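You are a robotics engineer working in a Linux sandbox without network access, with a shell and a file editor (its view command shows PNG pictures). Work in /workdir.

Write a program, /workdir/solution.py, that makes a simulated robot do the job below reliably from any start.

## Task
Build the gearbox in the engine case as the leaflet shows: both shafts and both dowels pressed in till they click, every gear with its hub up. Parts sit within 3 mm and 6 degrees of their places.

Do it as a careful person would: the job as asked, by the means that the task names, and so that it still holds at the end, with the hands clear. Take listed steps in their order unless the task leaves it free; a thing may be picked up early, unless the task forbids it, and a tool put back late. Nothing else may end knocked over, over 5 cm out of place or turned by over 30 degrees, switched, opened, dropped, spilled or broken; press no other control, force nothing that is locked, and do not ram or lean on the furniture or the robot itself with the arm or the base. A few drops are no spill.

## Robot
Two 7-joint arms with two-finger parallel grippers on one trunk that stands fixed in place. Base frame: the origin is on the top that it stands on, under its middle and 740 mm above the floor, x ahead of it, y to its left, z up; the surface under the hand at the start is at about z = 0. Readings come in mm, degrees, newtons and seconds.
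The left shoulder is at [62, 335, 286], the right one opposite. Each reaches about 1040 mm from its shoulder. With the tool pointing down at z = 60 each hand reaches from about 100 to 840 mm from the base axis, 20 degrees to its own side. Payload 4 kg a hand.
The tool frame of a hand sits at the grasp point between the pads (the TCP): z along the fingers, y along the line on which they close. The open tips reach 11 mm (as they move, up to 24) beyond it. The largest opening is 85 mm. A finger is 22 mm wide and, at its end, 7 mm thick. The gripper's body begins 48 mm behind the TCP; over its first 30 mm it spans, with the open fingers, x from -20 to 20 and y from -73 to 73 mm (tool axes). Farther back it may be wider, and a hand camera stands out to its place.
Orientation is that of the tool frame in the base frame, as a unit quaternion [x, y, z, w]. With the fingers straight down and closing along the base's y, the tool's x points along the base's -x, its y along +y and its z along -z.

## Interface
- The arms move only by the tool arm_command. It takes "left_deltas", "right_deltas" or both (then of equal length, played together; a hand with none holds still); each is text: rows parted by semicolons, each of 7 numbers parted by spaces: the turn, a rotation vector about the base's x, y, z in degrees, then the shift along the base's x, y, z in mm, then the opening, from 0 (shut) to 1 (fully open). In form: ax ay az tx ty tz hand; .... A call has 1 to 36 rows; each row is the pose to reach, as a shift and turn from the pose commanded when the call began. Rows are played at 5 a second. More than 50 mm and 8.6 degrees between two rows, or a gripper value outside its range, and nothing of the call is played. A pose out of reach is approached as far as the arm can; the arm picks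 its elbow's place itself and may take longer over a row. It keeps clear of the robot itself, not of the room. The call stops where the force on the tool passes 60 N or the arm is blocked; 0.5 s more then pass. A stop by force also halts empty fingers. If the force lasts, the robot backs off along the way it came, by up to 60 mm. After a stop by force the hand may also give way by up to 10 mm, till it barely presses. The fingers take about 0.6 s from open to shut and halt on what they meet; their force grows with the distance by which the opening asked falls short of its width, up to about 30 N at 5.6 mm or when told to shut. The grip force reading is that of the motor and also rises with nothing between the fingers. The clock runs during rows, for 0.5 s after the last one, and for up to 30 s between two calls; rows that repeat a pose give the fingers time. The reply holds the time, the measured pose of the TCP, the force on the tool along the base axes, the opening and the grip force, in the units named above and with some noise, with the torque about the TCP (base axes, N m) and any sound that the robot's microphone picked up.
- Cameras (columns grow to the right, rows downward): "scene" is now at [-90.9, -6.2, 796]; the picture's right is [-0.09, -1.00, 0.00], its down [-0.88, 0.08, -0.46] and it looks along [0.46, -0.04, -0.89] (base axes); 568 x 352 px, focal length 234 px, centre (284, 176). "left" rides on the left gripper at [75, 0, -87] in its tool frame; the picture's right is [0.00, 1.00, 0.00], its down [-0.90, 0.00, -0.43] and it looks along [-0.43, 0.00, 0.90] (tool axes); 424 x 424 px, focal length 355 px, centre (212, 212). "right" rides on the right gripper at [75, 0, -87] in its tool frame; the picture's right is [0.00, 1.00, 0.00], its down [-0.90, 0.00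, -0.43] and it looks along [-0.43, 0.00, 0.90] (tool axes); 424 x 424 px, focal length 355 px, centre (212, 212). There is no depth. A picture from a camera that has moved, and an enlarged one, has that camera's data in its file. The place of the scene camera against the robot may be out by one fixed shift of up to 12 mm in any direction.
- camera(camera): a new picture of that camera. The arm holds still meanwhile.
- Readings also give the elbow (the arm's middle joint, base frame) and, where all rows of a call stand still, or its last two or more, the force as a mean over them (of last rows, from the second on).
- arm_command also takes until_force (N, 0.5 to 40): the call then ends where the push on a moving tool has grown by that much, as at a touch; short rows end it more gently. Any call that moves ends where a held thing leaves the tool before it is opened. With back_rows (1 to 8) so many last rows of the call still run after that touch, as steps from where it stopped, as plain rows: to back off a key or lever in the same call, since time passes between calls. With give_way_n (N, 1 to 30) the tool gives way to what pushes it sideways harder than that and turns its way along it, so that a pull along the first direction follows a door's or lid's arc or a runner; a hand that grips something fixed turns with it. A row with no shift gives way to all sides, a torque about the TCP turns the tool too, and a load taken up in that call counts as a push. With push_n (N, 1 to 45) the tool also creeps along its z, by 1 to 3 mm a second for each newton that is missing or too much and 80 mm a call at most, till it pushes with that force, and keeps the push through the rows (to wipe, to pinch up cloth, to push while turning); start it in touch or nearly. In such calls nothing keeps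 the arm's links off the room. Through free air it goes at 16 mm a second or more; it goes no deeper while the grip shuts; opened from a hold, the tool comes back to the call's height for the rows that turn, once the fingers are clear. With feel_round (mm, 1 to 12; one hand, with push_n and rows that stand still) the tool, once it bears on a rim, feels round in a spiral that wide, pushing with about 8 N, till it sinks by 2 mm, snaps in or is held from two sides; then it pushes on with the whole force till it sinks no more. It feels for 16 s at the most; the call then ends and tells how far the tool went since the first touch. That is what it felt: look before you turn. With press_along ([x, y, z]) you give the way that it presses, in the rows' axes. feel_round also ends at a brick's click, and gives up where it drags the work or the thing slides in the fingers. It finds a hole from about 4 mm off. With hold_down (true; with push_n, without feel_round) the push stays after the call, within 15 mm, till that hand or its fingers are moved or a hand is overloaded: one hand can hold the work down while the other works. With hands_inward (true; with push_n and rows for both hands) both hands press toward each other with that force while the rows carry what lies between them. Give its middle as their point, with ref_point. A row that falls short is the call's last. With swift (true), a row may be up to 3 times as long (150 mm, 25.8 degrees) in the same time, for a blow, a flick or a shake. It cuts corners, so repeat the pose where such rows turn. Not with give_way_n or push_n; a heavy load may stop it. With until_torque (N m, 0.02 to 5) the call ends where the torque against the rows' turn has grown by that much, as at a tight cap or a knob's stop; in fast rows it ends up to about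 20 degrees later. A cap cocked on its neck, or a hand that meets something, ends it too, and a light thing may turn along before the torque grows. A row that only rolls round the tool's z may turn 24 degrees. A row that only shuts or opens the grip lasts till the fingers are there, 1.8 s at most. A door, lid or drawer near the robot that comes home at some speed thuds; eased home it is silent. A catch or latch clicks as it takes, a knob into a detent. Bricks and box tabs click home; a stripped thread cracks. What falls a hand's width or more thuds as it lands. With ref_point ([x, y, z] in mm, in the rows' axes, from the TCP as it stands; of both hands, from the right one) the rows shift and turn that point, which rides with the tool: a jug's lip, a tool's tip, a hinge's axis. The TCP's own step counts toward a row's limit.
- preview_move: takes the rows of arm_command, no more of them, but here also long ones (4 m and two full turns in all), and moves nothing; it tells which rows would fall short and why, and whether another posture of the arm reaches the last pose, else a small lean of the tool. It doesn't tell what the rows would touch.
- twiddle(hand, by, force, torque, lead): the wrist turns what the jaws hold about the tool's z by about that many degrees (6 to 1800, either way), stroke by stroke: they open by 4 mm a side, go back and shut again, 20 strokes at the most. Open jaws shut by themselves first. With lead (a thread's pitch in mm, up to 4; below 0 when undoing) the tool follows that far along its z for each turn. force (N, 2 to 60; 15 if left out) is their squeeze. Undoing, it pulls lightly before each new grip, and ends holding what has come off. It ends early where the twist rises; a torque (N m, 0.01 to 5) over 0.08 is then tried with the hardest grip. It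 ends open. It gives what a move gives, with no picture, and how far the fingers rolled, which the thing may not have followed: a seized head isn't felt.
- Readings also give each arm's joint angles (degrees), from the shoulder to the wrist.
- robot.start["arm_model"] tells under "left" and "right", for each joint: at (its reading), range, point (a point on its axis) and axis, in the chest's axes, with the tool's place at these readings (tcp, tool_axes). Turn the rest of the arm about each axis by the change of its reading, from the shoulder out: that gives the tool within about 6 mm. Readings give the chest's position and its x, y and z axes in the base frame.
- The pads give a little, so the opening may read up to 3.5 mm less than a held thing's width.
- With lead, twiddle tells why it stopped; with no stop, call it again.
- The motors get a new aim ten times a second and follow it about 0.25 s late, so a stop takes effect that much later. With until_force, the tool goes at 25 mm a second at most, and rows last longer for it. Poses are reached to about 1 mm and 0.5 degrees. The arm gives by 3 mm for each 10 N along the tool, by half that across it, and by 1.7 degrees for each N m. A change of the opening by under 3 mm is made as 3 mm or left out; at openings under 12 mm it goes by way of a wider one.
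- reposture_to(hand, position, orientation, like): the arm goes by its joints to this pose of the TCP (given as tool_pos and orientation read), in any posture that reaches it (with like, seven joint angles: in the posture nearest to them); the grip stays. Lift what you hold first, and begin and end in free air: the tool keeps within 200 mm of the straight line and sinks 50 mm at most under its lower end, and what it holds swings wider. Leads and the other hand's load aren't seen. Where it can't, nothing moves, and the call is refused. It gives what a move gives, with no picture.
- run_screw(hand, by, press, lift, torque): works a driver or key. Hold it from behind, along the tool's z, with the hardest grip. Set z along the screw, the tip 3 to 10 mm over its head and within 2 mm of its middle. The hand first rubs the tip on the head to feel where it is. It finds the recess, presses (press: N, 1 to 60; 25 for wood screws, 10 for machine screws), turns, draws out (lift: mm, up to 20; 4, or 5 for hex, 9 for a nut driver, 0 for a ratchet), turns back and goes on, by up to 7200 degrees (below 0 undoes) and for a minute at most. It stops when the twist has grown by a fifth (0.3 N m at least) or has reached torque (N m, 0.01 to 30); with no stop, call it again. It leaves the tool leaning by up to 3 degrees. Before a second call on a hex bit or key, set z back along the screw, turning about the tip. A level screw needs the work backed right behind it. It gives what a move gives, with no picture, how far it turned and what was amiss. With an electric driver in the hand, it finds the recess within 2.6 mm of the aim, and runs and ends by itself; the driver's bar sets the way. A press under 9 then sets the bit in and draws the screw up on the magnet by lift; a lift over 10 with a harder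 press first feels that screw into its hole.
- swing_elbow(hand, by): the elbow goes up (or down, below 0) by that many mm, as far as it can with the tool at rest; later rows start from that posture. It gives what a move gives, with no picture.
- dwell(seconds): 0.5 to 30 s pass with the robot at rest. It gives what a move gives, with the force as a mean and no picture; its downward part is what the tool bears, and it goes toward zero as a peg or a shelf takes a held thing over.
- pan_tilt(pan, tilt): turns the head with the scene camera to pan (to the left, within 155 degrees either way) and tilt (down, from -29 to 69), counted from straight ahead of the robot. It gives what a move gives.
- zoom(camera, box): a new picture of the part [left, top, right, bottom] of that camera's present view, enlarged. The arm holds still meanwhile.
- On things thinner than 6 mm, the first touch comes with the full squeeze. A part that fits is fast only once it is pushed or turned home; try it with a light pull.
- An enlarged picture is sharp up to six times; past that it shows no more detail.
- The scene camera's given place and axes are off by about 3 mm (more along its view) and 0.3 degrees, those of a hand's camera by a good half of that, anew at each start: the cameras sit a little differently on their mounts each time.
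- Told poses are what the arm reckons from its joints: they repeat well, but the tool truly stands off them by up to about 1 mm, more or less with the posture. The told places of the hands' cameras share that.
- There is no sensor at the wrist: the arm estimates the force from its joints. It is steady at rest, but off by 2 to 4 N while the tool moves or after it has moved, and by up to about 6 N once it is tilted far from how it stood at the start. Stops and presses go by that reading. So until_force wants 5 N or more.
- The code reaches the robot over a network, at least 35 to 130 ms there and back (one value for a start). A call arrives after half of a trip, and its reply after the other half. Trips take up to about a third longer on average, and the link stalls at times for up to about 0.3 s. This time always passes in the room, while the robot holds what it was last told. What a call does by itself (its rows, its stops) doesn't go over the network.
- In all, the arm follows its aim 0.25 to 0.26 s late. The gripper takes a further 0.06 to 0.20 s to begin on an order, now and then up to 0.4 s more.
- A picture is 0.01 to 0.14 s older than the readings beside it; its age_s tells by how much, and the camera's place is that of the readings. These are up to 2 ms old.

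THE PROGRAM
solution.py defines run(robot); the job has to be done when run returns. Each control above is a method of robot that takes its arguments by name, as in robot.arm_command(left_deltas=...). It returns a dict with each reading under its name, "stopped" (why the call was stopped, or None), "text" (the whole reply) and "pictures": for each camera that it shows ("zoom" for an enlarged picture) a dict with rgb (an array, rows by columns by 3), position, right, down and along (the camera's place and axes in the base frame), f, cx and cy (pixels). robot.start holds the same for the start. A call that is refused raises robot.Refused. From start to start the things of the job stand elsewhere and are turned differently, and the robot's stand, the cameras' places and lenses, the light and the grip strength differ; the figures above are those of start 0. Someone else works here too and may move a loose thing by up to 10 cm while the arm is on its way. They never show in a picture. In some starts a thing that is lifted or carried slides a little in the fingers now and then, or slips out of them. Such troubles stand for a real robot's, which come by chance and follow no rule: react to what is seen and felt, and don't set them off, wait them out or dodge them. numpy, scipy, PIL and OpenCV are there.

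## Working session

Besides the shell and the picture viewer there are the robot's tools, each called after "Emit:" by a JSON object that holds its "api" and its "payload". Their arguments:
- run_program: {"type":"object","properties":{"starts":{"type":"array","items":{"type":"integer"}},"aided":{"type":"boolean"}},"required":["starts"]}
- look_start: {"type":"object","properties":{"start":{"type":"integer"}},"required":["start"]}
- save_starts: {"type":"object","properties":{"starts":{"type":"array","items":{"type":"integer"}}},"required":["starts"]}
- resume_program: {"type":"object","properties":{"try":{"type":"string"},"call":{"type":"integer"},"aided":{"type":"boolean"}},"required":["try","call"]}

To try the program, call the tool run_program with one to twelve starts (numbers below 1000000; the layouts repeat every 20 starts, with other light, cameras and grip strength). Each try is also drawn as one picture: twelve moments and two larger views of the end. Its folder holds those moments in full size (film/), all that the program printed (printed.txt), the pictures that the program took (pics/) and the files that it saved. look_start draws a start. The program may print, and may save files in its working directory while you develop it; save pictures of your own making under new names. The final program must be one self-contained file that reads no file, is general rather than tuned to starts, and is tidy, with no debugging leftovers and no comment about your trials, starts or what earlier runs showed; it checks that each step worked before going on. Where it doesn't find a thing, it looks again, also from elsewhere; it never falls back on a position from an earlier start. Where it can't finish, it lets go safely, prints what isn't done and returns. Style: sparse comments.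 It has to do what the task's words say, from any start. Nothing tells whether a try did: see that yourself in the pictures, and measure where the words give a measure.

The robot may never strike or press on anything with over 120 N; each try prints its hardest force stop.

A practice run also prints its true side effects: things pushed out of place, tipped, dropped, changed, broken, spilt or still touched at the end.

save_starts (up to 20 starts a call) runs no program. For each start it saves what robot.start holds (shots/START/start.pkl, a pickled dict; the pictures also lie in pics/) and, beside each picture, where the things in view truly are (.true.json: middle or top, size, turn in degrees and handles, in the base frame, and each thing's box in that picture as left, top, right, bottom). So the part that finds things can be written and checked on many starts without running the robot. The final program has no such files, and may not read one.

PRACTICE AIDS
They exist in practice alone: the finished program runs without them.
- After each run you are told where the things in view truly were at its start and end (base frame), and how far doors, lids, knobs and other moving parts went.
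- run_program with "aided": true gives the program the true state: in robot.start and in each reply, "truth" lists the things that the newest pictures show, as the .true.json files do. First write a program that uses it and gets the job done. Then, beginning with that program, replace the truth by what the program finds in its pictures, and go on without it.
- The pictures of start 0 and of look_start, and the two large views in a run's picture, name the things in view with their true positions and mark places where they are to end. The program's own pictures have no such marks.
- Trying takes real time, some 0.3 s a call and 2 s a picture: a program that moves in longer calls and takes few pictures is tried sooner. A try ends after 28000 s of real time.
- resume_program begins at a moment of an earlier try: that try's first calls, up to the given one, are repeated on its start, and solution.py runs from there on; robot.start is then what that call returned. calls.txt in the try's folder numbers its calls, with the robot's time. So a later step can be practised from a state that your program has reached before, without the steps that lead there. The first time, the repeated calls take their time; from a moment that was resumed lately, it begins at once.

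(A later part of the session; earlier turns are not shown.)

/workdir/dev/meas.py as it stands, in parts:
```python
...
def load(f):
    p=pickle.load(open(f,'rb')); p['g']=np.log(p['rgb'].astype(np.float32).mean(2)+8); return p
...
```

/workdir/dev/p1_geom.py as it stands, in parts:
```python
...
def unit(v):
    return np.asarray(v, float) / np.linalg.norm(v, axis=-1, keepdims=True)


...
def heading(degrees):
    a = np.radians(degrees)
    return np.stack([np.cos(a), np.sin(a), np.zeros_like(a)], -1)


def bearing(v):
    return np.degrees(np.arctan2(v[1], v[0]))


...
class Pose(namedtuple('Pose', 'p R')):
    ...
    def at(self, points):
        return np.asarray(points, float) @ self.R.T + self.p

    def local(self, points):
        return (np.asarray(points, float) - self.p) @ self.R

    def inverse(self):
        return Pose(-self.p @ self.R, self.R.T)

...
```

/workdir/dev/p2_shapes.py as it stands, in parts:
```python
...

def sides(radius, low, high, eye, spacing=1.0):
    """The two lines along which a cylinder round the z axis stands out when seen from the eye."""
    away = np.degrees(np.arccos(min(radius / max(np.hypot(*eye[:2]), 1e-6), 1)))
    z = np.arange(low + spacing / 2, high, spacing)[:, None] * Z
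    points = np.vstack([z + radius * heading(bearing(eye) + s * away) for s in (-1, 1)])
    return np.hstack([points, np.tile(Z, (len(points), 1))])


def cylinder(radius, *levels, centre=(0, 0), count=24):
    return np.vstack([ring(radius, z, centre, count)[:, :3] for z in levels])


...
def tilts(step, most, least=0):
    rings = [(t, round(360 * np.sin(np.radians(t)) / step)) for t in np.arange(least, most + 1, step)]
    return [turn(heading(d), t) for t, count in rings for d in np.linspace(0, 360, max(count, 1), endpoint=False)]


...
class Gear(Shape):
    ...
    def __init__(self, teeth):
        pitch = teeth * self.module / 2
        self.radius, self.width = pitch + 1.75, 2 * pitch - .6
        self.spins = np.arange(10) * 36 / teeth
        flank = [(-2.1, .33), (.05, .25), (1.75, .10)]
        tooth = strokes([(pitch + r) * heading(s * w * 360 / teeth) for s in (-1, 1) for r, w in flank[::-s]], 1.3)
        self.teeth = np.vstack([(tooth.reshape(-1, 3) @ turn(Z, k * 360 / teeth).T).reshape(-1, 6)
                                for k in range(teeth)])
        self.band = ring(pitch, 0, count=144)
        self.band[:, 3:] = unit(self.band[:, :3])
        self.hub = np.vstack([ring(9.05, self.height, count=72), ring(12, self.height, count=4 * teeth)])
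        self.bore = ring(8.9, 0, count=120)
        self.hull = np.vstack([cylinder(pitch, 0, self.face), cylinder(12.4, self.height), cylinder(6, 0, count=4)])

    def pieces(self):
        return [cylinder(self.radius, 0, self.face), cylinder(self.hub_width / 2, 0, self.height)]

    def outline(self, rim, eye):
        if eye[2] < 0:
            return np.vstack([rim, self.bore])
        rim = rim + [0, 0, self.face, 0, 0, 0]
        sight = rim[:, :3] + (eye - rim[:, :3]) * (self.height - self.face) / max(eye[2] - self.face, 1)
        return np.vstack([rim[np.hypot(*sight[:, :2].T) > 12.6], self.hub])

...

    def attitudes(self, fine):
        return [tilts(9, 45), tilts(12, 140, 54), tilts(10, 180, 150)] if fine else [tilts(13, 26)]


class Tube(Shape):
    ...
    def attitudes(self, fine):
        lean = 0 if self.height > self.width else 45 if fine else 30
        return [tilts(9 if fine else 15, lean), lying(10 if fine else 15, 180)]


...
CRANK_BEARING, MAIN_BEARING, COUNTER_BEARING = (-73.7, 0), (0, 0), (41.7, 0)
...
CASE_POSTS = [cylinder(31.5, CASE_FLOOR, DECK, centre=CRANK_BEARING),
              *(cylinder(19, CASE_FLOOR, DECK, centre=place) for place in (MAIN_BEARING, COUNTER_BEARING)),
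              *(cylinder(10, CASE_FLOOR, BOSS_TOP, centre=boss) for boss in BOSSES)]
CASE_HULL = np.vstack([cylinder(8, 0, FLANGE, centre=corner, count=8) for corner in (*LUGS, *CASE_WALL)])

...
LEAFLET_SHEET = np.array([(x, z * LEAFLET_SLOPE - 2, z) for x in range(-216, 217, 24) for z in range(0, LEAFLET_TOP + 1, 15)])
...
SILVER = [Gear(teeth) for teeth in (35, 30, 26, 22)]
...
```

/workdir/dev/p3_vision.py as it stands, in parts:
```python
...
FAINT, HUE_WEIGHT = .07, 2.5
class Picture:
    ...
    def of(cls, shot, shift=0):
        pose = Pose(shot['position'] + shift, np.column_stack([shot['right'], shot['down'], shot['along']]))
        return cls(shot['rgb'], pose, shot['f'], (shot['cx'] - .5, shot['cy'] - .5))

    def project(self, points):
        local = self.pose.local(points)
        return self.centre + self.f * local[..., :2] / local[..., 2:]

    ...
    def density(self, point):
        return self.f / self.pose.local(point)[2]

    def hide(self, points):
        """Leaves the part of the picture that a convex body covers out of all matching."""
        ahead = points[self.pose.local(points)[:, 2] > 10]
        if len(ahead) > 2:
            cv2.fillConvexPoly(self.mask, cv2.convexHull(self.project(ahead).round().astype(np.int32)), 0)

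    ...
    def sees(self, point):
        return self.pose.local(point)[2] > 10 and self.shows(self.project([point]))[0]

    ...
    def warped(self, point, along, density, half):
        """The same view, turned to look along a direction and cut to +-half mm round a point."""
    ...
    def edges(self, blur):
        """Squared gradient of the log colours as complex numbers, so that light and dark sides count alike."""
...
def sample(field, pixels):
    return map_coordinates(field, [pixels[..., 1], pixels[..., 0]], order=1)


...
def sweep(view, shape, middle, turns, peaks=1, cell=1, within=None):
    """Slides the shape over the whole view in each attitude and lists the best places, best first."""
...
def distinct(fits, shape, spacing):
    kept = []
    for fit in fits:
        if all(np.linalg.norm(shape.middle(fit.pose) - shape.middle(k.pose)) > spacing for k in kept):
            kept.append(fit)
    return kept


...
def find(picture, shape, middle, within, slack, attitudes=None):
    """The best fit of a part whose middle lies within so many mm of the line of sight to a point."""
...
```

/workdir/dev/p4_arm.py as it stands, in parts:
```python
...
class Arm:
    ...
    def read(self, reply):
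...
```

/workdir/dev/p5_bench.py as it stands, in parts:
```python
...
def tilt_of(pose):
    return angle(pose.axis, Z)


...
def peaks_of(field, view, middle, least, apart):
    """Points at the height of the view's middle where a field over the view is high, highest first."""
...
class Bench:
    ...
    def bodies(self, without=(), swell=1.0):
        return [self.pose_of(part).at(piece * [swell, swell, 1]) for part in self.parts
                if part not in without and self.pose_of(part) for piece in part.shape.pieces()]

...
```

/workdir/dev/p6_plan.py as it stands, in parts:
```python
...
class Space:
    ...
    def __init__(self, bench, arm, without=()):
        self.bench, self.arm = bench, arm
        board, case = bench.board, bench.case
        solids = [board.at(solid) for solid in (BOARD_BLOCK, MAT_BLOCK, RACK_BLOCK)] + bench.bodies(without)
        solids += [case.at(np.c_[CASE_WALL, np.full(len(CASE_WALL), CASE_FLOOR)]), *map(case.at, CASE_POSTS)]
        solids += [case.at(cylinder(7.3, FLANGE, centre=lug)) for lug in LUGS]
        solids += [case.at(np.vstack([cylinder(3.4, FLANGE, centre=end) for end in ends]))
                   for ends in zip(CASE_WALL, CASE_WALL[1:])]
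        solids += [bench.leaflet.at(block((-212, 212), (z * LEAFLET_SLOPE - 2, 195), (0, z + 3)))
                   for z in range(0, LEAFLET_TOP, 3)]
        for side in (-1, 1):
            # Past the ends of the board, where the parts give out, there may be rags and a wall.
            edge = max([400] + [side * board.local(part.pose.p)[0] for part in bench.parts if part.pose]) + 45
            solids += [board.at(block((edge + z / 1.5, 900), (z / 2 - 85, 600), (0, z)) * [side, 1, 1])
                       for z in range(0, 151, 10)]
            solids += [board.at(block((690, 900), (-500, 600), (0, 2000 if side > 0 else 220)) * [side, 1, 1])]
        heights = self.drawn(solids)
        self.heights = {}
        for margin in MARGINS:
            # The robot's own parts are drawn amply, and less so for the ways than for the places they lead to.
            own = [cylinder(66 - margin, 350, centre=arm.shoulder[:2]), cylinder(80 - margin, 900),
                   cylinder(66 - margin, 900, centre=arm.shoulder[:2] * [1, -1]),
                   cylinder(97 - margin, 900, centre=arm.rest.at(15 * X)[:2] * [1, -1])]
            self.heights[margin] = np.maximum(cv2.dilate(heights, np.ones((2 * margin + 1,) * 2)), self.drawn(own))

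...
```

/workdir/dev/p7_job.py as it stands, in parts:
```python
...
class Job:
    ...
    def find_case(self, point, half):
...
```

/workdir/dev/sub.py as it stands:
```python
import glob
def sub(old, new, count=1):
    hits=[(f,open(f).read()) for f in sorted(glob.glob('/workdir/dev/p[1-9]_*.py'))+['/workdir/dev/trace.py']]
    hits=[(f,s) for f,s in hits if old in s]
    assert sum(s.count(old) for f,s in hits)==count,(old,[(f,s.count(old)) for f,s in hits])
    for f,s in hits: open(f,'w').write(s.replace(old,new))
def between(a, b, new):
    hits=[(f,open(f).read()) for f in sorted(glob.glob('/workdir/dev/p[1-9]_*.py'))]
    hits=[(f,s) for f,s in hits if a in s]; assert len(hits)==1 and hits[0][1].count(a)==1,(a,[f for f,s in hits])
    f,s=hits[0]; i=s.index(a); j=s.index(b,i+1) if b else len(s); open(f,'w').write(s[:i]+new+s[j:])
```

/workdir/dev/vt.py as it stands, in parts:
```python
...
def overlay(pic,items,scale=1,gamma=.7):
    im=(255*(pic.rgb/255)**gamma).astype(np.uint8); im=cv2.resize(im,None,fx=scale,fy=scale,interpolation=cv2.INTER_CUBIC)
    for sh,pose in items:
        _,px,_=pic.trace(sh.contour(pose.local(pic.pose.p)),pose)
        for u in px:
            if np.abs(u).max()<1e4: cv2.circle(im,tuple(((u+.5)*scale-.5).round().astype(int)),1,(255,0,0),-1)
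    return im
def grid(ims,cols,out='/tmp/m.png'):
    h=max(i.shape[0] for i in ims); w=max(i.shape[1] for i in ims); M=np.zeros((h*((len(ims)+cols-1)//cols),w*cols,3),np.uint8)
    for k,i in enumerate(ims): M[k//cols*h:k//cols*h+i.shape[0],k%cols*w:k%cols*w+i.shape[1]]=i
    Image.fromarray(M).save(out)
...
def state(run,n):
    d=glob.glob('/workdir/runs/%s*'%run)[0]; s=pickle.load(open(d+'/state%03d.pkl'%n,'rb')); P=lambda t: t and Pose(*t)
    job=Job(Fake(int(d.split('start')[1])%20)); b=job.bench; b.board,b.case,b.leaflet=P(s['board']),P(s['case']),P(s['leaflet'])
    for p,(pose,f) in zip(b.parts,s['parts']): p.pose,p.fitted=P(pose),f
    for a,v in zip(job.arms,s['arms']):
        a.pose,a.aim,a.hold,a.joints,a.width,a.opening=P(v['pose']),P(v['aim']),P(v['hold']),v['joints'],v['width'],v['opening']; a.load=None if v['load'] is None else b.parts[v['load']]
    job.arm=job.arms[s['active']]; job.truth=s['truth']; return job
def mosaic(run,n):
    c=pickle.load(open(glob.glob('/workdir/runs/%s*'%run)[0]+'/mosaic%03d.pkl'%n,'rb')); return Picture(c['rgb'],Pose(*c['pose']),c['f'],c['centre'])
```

View /tmp/m.png

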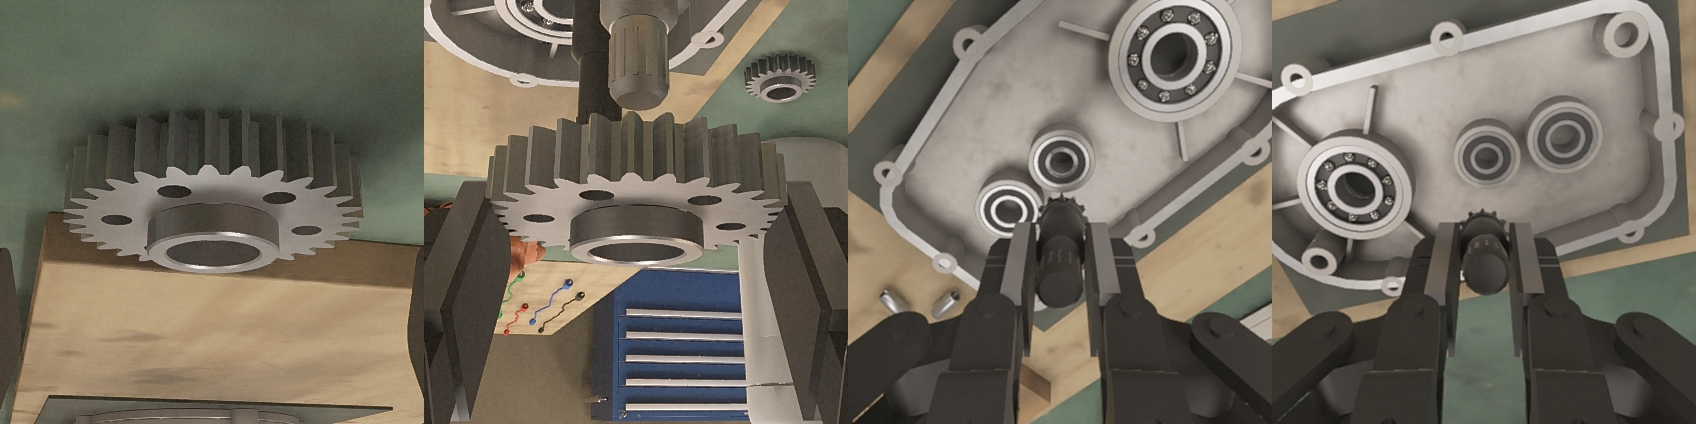

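View /tmp/m2.png

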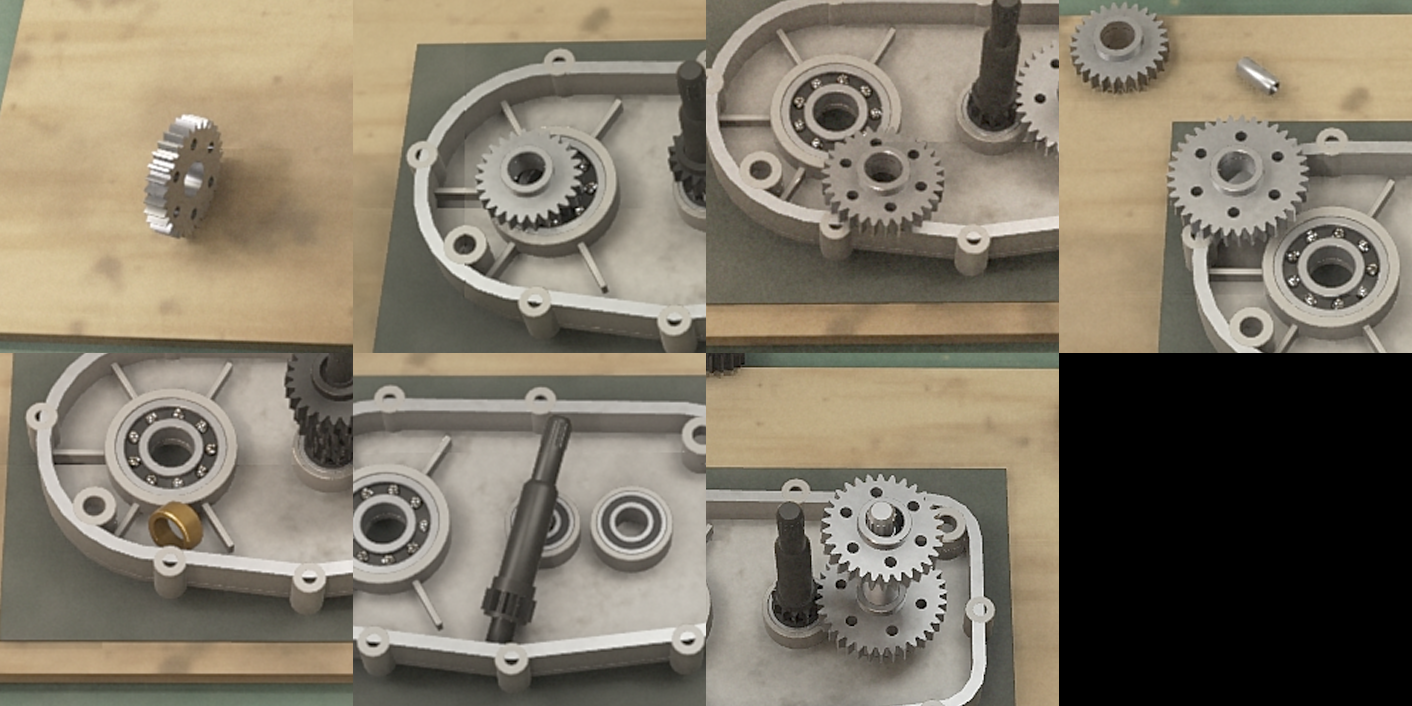

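```bash
cd /workdir && cp -r dev /tmp/dev_bak_1 && cat > /tmp/e1.py <<'E'
exec(open('/workdir/dev/sub.py').read())
# gear seen from the side
sub('''        self.band[:, 3:] = unit(self.band[:, :3])
''','''        self.band[:, 3:] = unit(self.band[:, :3])
        crests = (np.arange(teeth)[:, None] + [-.1, .1]).ravel() * 360 / teeth
        self.ridges, self.flutes = (np.array([[*point, z, *Z] for point in radius * heading(spins)[:, :2] for z in levels])
                                    for radius, spins, levels in ((self.radius, crests, (1.5, 3, 4.3, 5.7, 7, 8.5)),
                                                                  (pitch, np.arange(0, 360, 5), (2, 4, 6, 8))))
''')
between('    def outline(self, rim, eye):','    def attitudes(self, fine):\n        return [tilts(9, 45)','''    def outline(self, rim, side, eye):
        side = side[side[:, :2] @ eye[:2] > .5 * self.radius * np.hypot(*eye[:2])]
        side = side[:None if abs(unit(eye)[2]) < .55 else 0]
        if eye[2] < 0:
            return np.vstack([rim, side, self.bore])
        rim = rim + [0, 0, self.face, 0, 0, 0]
        sight = rim[:, :3] + (eye - rim[:, :3]) * (self.height - self.face) / max(eye[2] - self.face, 1)
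        return np.vstack([rim[np.hypot(*sight[:, :2].T) > 12.6], side, self.hub])

    def contour(self, eye):
        return self.outline(self.teeth, self.ridges, eye)

    def sketch(self, eye):
        return self.outline(self.band, self.flutes, eye)

    def trust(self, eye):
        """The flat side has no edge that the hub side lacks, and seen edge-on a gear fits many lines."""
        return (.85 if eye[2] < 0 else 1.0) * np.clip(.75 + .6 * abs(unit(eye)[2]), 0, 1)

''')
sub('''CASE_HULL = ''','''CASE_RIBS = [np.vstack([cylinder(1.8, 13, centre=CRANK_BEARING + r * heading(a)[:2]) for r in (31, 54)])
             for a in range(60, 301, 60)]
CASE_HULL = ''')
sub('''*map(case.at, CASE_POSTS)]
''','''*map(case.at, CASE_POSTS + CASE_RIBS)]
''')
E
python3 /tmp/e1.py && cat > /tmp/d3.py <<'E'
exec(open('/workdir/dev/vt.py').read())
def combed(picture, shape, centre, half):
    rough=[]
    for level in (16, 34, 52):
        middle = np.r_[centre[:2], level]
        view = picture.warped(middle, -Z, 1.3, half)
        for g,turns in enumerate(shape.attitudes(fine=True)):
            rough += [(f,g) for f in distinct(sweep(view, shape, middle, turns, peaks=2, cell=2), shape, 12)[:3]]
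    return rough
ims=[]
for run,n,c,pi in (('024_start55',-1,(289,300,38),3),('024_start50',-1,(325,170,41),5),('024_start52',-1,(284,-10,45),3),('024_start54',-1,(363,55,47),2),('024_start49',-1,(282,10,32),9),('024_start48',-1,(264,44,45),0),('024_start46',-1,(275,-4,113),3)):
    n=int(sorted(glob.glob('/workdir/runs/%s/mosaic*.pkl'%run))[n][-7:-4]); p=mosaic(run,n); c=np.array(c,float)
    job=state(run,int(sorted(glob.glob('/workdir/runs/%s/state*.pkl'%run))[-1][-7:-4])); b=job.bench; part=b.parts[pi]; sh=part.shape
    for body in [b.leaflet.at(LEAFLET_SHEET), *b.bodies([part],1.1)]: p.hide(body)
    t=time.time(); R=combed(p,sh,b.board.p,(460,240)); t=time.time()-t
    R.sort(key=lambda r:-r[0].score)
    off=lambda m: np.linalg.norm(p.project(m)-p.project(c))/p.density(c)
    print(run,part.name,'%.1fs'%t,[('%.2f'%f.score,g,int(sh.middle(f.pose)[2]),int(off(sh.middle(f.pose)))) for f,g in R[:12]])
    f=find(p,sh,c,6,[4,4,8,5,5,5]); print('   at truth %.2f'%f.score,sh.middle(f.pose)-c,round(tilt_of(f.pose)))
    print('   others',['%.2f'%find(p,sh,sh.middle(f.pose),5,[4,4,8,5,5,5]).score for f in distinct([f for f,g in R if off(sh.middle(f.pose))>12],sh,15)[:5]])
    v=p.warped(c,unit(c-p.pose.p),3,55); ims.append(overlay(v,[(sh,f.pose)]))
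grid(ims,4)
E
python3 /tmp/d3.py
```

```text
024_start55 large silver gear 12.9s [('0.45', 1, 52, 101), ('0.45', 1, 52, 186), ('0.44', 1, 34, 89), ('0.44', 1, 34, 184), ('0.43', 1, 16, 190), ('0.43', 1, 16, 89), ('0.42', 1, 16, 95), ('0.40', 1, 34, 421), ('0.40', 1, 52, 194), ('0.33', 0, 52, 85), ('0.33', 0, 52, 98), ('0.33', 0, 34, 84)]
   at truth 0.35 [ 1.19 -0.34 -1.35] 89
   others ['0.54', '0.51', '0.48', '0.51', '0.51']
024_start50 small silver gear 13.3s [('0.47', 0, 16, 0), ('0.45', 0, 34, 2), ('0.45', 1, 52, 355), ('0.45', 1, 52, 213), ('0.44', 1, 16, 242), ('0.44', 0, 52, 0), ('0.44', 1, 34, 347), ('0.44', 1, 16, 289), ('0.43', 1, 34, 121), ('0.43', 1, 16, 355), ('0.42', 1, 34, 243), ('0.42', 1, 52, 252)]
   at truth 0.75 [ 4.88  2.31 -9.13] 3
   others ['0.50', '0.49', '0.50', '0.50', '0.50']
024_start52 large silver gear 13.8s [('0.45', 1, 52, 233), ('0.43', 1, 34, 233), ('0.43', 1, 52, 98), ('0.43', 1, 16, 234), ('0.42', 0, 16, 1), ('0.42', 0, 34, 1), ('0.42', 1, 34, 168), ('0.42', 1, 16, 100), ('0.40', 1, 34, 251), ('0.39', 1, 16, 211), ('0.39', 0, 52, 1), ('0.38', 1, 52, 294)]
   at truth 0.66 [ 1.91 -0.26 -4.91] 8
   others ['0.51', '0.50', '0.50', '0.52', '0.50']
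024_start54 largest silver gear 13.9s [('0.45', 1, 52, 218), ('0.44', 1, 34, 218), ('0.44', 1, 52, 158), ('0.44', 1, 16, 219), ('0.43', 1, 34, 157), ('0.43', 1, 16, 170), ('0.42', 1, 16, 160), ('0.40', 0, 16, 0), ('0.39', 1, 34, 161), ('0.39', 0, 34, 1), ('0.39', 1, 52, 366), ('0.36', 0, 52, 56)]
   at truth 0.75 [ 2.37 -0.66 -3.96] 0
   others ['0.50', '0.49', '0.50', '0.50', '0.49']
024_start49 bronze bush 4.1s [('0.69', 0, 52, 37), ('0.66', 0, 34, 36), ('0.65', 0, 16, 36), ('0.63', 1, 52, 38), ('0.60', 1, 34, 38), ('0.58', 1, 16, 38), ('0.48', 0, 16, 36), ('0.47', 0, 16, 1), ('0.46', 0, 34, 36), ('0.45', 0, 52, 35), ('0.45', 0, 52, 1), ('0.45', 0, 34, 0)]
   at truth 0.66 [ 3.95 -0.02 -5.87] 43
   others ['0.84', '0.82', '0.77', '0.57', '0.59']
024_start48 black main shaft 3.9s [('0.52', 1, 52, 104), ('0.52', 1, 34, 120), ('0.52', 1, 52, 119), ('0.51', 1, 34, 105), ('0.51', 1, 16, 120), ('0.51', 1, 16, 106), ('0.49', 1, 16, 104), ('0.49', 1, 34, 104), ('0.47', 1, 52, 452), ('0.40', 0, 52, 447), ('0.39', 0, 34, 446), ('0.38', 0, 34, 451)]
   at truth 0.59 [-2.1   0.67 -1.56] 78
   others ['0.59', '0.55', '0.56', '0.60', '0.53']
024_start46 large silver gear 13.1s [('0.48', 1, 16, 192), ('0.47', 1, 16, 258), ('0.47', 1, 34, 259), ('0.46', 1, 34, 188), ('0.46', 1, 52, 259), ('0.45', 1, 52, 188), ('0.40', 1, 52, 293), ('0.40', 1, 34, 291), ('0.39', 1, 16, 212), ('0.33', 0, 52, 475), ('0.32', 0, 52, 277), ('0.32', 0, 34, 276)]
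   at truth 0.63 [ 2.82 -0.1  -4.56] 7
   others ['0.52', '0.51', '0.51', '0.53', '0.52']
```

```bash
cd /workdir && cat > /tmp/d4.py <<'E'
exec(open('/workdir/dev/vt.py').read())
import copy,re
def novelty(view, others):
    def detail(v):
        logs=np.log(v.rgb+12); return cv2.GaussianBlur(logs,(0,0),.8)-cv2.GaussianBlur(logs,(0,0),6)
    now=detail(view); k=np.ones((3,3)); ex=[]
    for o in others:
        then=detail(o); ex.append(np.maximum(now-cv2.dilate(then,k),cv2.erode(then,k)-now).max(2))
    e=np.abs(view.edges(.7)); 
    return np.clip(np.min(ex,0)/.1-.3,0,1)*e/(e+(2*FAINT)**2)*view.mask
ims=[]
for run,c,pi in (('024_start55',(289,300,38),3),('024_start50',(325,170,41),5),('024_start52',(284,-10,45),3),('024_start54',(363,55,47),2),('024_start49',(282,10,32),9),('024_start48',(264,44,45),0),('024_start46',(275,-4,113),3)):
    ms=[int(f[-7:-4]) for f in sorted(glob.glob('/workdir/runs/%s/mosaic*.pkl'%run))]; p=mosaic(run,ms[-1]); p0=mosaic(run,ms[0]); c=np.array(c,float)
    p0.pose=p.pose
    job=state(run,int(sorted(glob.glob('/workdir/runs/%s/state*.pkl'%run))[-1][-7:-4])); b=job.bench; part=b.parts[pi]; sh=part.shape
    case1=b.find_case(p).pose; case0=b.find_case(p0).pose
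    for body in [b.leaflet.at(LEAFLET_SHEET), *b.bodies([part],1.15)]: p.hide(body)
    middle=np.r_[b.board.p[:2],24]; half=(460,240)
    q=copy.copy(p0); q.pose=case1@case0.inverse()@p0.pose
    v=p.warped(middle,-Z,1.3,half); N=novelty(v,[o.warped(middle,-Z,1.3,half) for o in (p0,q)])
    F=cv2.GaussianBlur(N,(0,0),5*1.3); G=F.copy(); pk=peaks_of(G,v,middle,.03,35)
    off=lambda m: np.linalg.norm(p.project(m)-p.project(c))/p.density(c)
    print(run,case1.p-case0.p,[('%.2f'%sample(F,v.project([m]))[0],int(off(m))) for m in pk])
    im=(v.rgb*.45).astype(np.uint8); im[...,0]=np.maximum(im[...,0],(N*255).astype(np.uint8)); ims.append(cv2.resize(im,None,fx=.7,fy=.7,interpolation=cv2.INTER_AREA))
grid(ims[:6],2)
E
python3 /tmp/d4.py
```

```text
024_start55 [-0.06 -0.12  0.  ] [('0.67', 5), ('0.61', 488), ('0.60', 435), ('0.40', 84), ('0.38', 25), ('0.24', 100), ('0.21', 454), ('0.17', 44)]
024_start50 [-0.04 -0.13  0.01] [('0.61', 312), ('0.59', 259), ('0.59', 3), ('0.54', 279), ('0.30', 195), ('0.20', 279), ('0.18', 313), ('0.15', 248)]
024_start52 [0.02 0.07 0.  ] [('0.64', 279), ('0.59', 232), ('0.56', 2), ('0.23', 301), ('0.20', 257), ('0.20', 32), ('0.16', 300), ('0.15', 95)]
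024_start54 [0.02 0.09 0.  ] [('0.58', 332), ('0.57', 277), ('0.54', 183), ('0.49', 28), ('0.45', 6), ('0.40', 32), ('0.35', 166), ('0.25', 33)]
024_start49 [0.08 0.06 0.  ] [('0.67', 1), ('0.60', 197), ('0.58', 302), ('0.57', 255), ('0.46', 291), ('0.40', 165), ('0.30', 383), ('0.27', 392)]
024_start48 [-0.04  0.07  0.  ] [('0.57', 37), ('0.56', 189), ('0.56', 26), ('0.32', 7), ('0.24', 212), ('0.13', 55)]
024_start46 [0.12 0.09 0.  ] [('0.59', 120), ('0.55', 324), ('0.52', 355), ('0.46', 22), ('0.44', 26), ('0.28', 182), ('0.25', 26), ('0.23', 139)]
```

View /tmp/m.png

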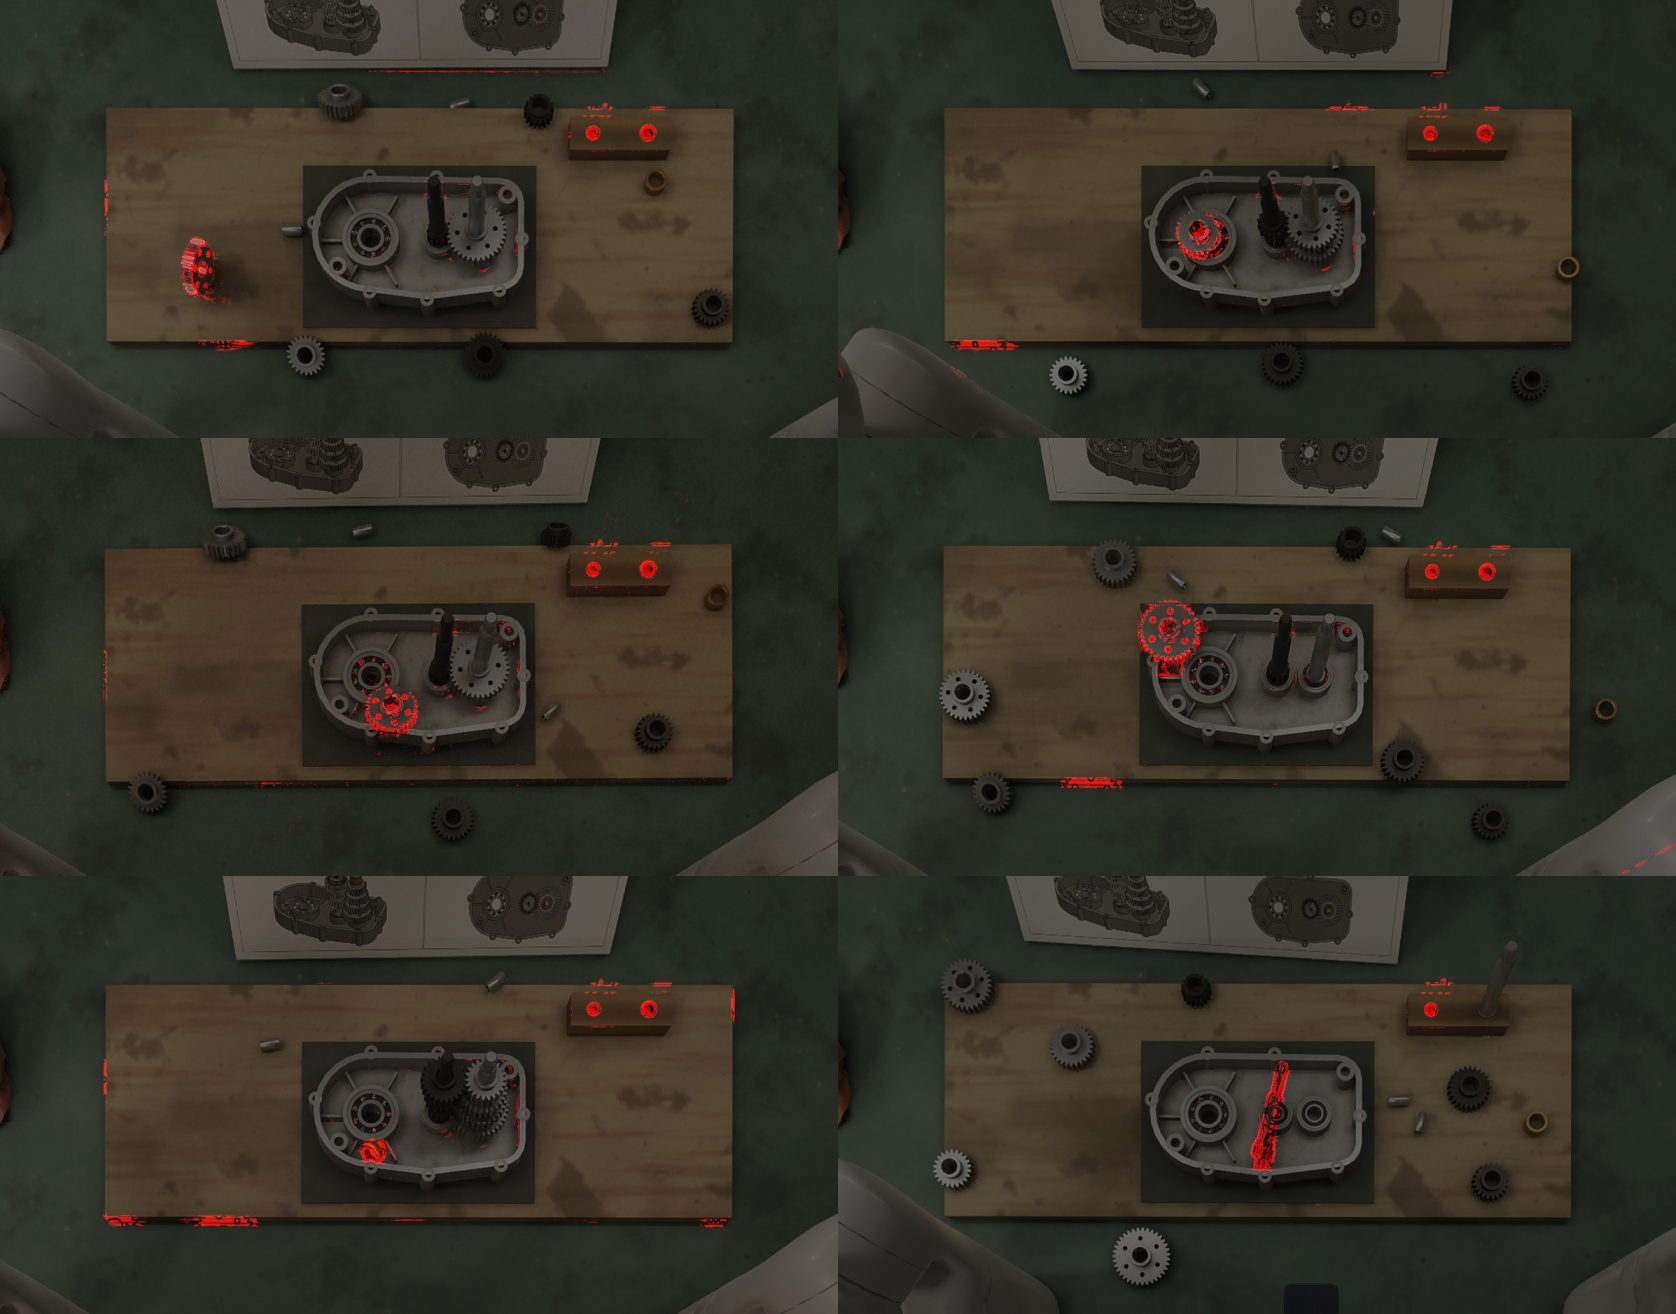

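```bash
cd /workdir && ls runs/024_start55/pics | sed -n '1,4p;$p'; ls runs/024_start55/pics | wc -l; cat >> dev/vt.py <<'E'
def shots(run,point,lo=0,hi=10**6,hand=True):
    "pictures of a run that show a point"
    d=glob.glob('/workdir/runs/%s*'%run)[0]
    for f in sorted(glob.glob(d+'/pics/*.png')):
        n=int(f.split('/')[-1].split('_')[0])
        if not lo<=n<=hi: continue
        j=json.load(open(f[:-4]+'.json'))
        if hand!=(j['position'][2]<600): continue
        j['rgb']=np.array(Image.open(f).convert('RGB')); j['position']=np.array(j['position']); p=Picture.of(j)
        u=p.project(point)
        if p.pose.local(point)[2]>30 and (u>40).all() and (u<np.array(p.rgb.shape[1::-1])-40).all(): yield n,p
E
cat $(ls runs/024_start55/pics/*.json | tail -1) | head -c 600; grep -n "DROPPED\|TROUBLE" runs/024_start55/log.txt | head -4
```

```text
000_left.json
000_left.png
000_right.json
000_right.png
414_zoom.png
240
{"position": [514.4, -242.6, 313.7], "right": [0.9676, -0.2524, -0.0025], "down": [-0.2272, -0.8754, 0.4268], "along": [-0.1099, -0.4125, -0.9043], "f": 506.9, "cx": 215.6, "cy": 302.9, "age_s": 0.036}140: 76 149.3   DROPPED largest silver gear [-61.3  36.4 141.9] TROUBLE the largest silver gear slipped out
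141: 76 149.3   TROUBLE dropped
237:129 243.4   DROPPED large silver gear [161.6 142.4 120.6] TROUBLE the large silver gear slipped out
238:129 243.4   TROUBLE dropped
```

```bash
cd /workdir && cat > /tmp/e2.py <<'E'
exec(open('/workdir/dev/sub.py').read())
between('        crests = (np.arange','        self.hub = np.vstack','''        crests = (np.arange(teeth)[:, None] + [-.1, .1]).ravel() * 360 / teeth
        self.ridges = uprights(self.radius * heading(crests), np.linspace(1.5, 8.5, 8))
        self.flutes = uprights(pitch * heading(np.arange(0, 360, 5)), np.linspace(2, 8, 6))
''')
sub('''def sides(radius, low, high, eye, spacing=1.0):''','''def uprights(feet, levels):
    return np.array([[*foot[:2], z, *Z] for foot in feet for z in levels]).reshape(-1, 6)


def sides(radius, low, high, eye, spacing=1.0):''')
between('    z = np.arange(low + spacing / 2, high, spacing)[:, None] * Z','\n\ndef cylinder','''    return uprights(radius * heading(bearing(eye) + np.array([-away, away])), np.arange(low + spacing / 2, high, spacing))
''')
between('    def outline(self, rim, side, eye):','    def contour(self, eye):\n        return self.outline(self.teeth','''    def outline(self, rim, side, eye):
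        if eye[2] < 0:
            face = np.vstack([rim, self.bore])
        else:
            rim = rim + [0, 0, self.face, 0, 0, 0]
            sight = rim[:, :3] + (eye - rim[:, :3]) * (self.height - self.face) / max(eye[2] - self.face, 1)
            face = np.vstack([rim[np.hypot(*sight[:, :2].T) > 12.6], self.hub])
        openness = abs(unit(eye)[2]) / .55
        if openness > 1:
            return face
        side = side[side[:, :2] @ eye[:2] > .4 * self.radius * np.hypot(*eye[:2])]
        return np.vstack([face[::int(1 / max(openness, .3))], side])

''')
E
python3 /tmp/e2.py; cat > /tmp/d5.py <<'E'
exec(open('/workdir/dev/vt.py').read())
ims=[]; c=np.array([289,300,38.]); sh=SILVER[1]
S=list(shots('024_start55',c,130,230))+[(0,mosaic('024_start55',int(sorted(glob.glob('/workdir/runs/024_start55/mosaic*.pkl'))[-1][-7:-4])))]
for n,p in S[:8]:
    f=find(p,sh,c,10,[4,4,8,5,5,5]); eye=f.pose.local(p.pose.p)
    print(n,'%.2f'%f.score,'trust %.2f'%sh.trust(eye),sh.middle(f.pose)-c,round(tilt_of(f.pose)),'open %.2f'%unit(eye)[2],'dens %.1f'%p.density(c),'false',['%.2f'%find(p,sh,np.array(m,float),15,[4,4,8,5,5,5]).score for m in ((222,300,20),(222,200,20),(300,190,30),(400,300,20)) if p.sees(np.array(m,float))])
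    v=p.warped(c,unit(c-p.pose.p),4,45); ims.append(overlay(v,[(sh,f.pose)]))
grid(ims,4)
E
python3 /tmp/d5.py
```

```text
201 0.49 trust 0.88 [0.69 0.79 1.76] 91 open 0.21 dens 4.0 false []
202 0.42 trust 0.87 [-0.04  2.16  6.35] 91 open 0.20 dens 1.2 false ['0.21', '0.27', '0.25', '0.07']
226 0.44 trust 0.84 [-4.03 -2.92 -4.96] 91 open 0.15 dens 1.9 false ['0.20', '0.25', '0.07']
0 0.36 trust 0.85 [ 0.55 -0.79 -0.12] 89 open -0.42 dens 1.4 false ['0.25', '0.47', '0.23', '0.11']
```

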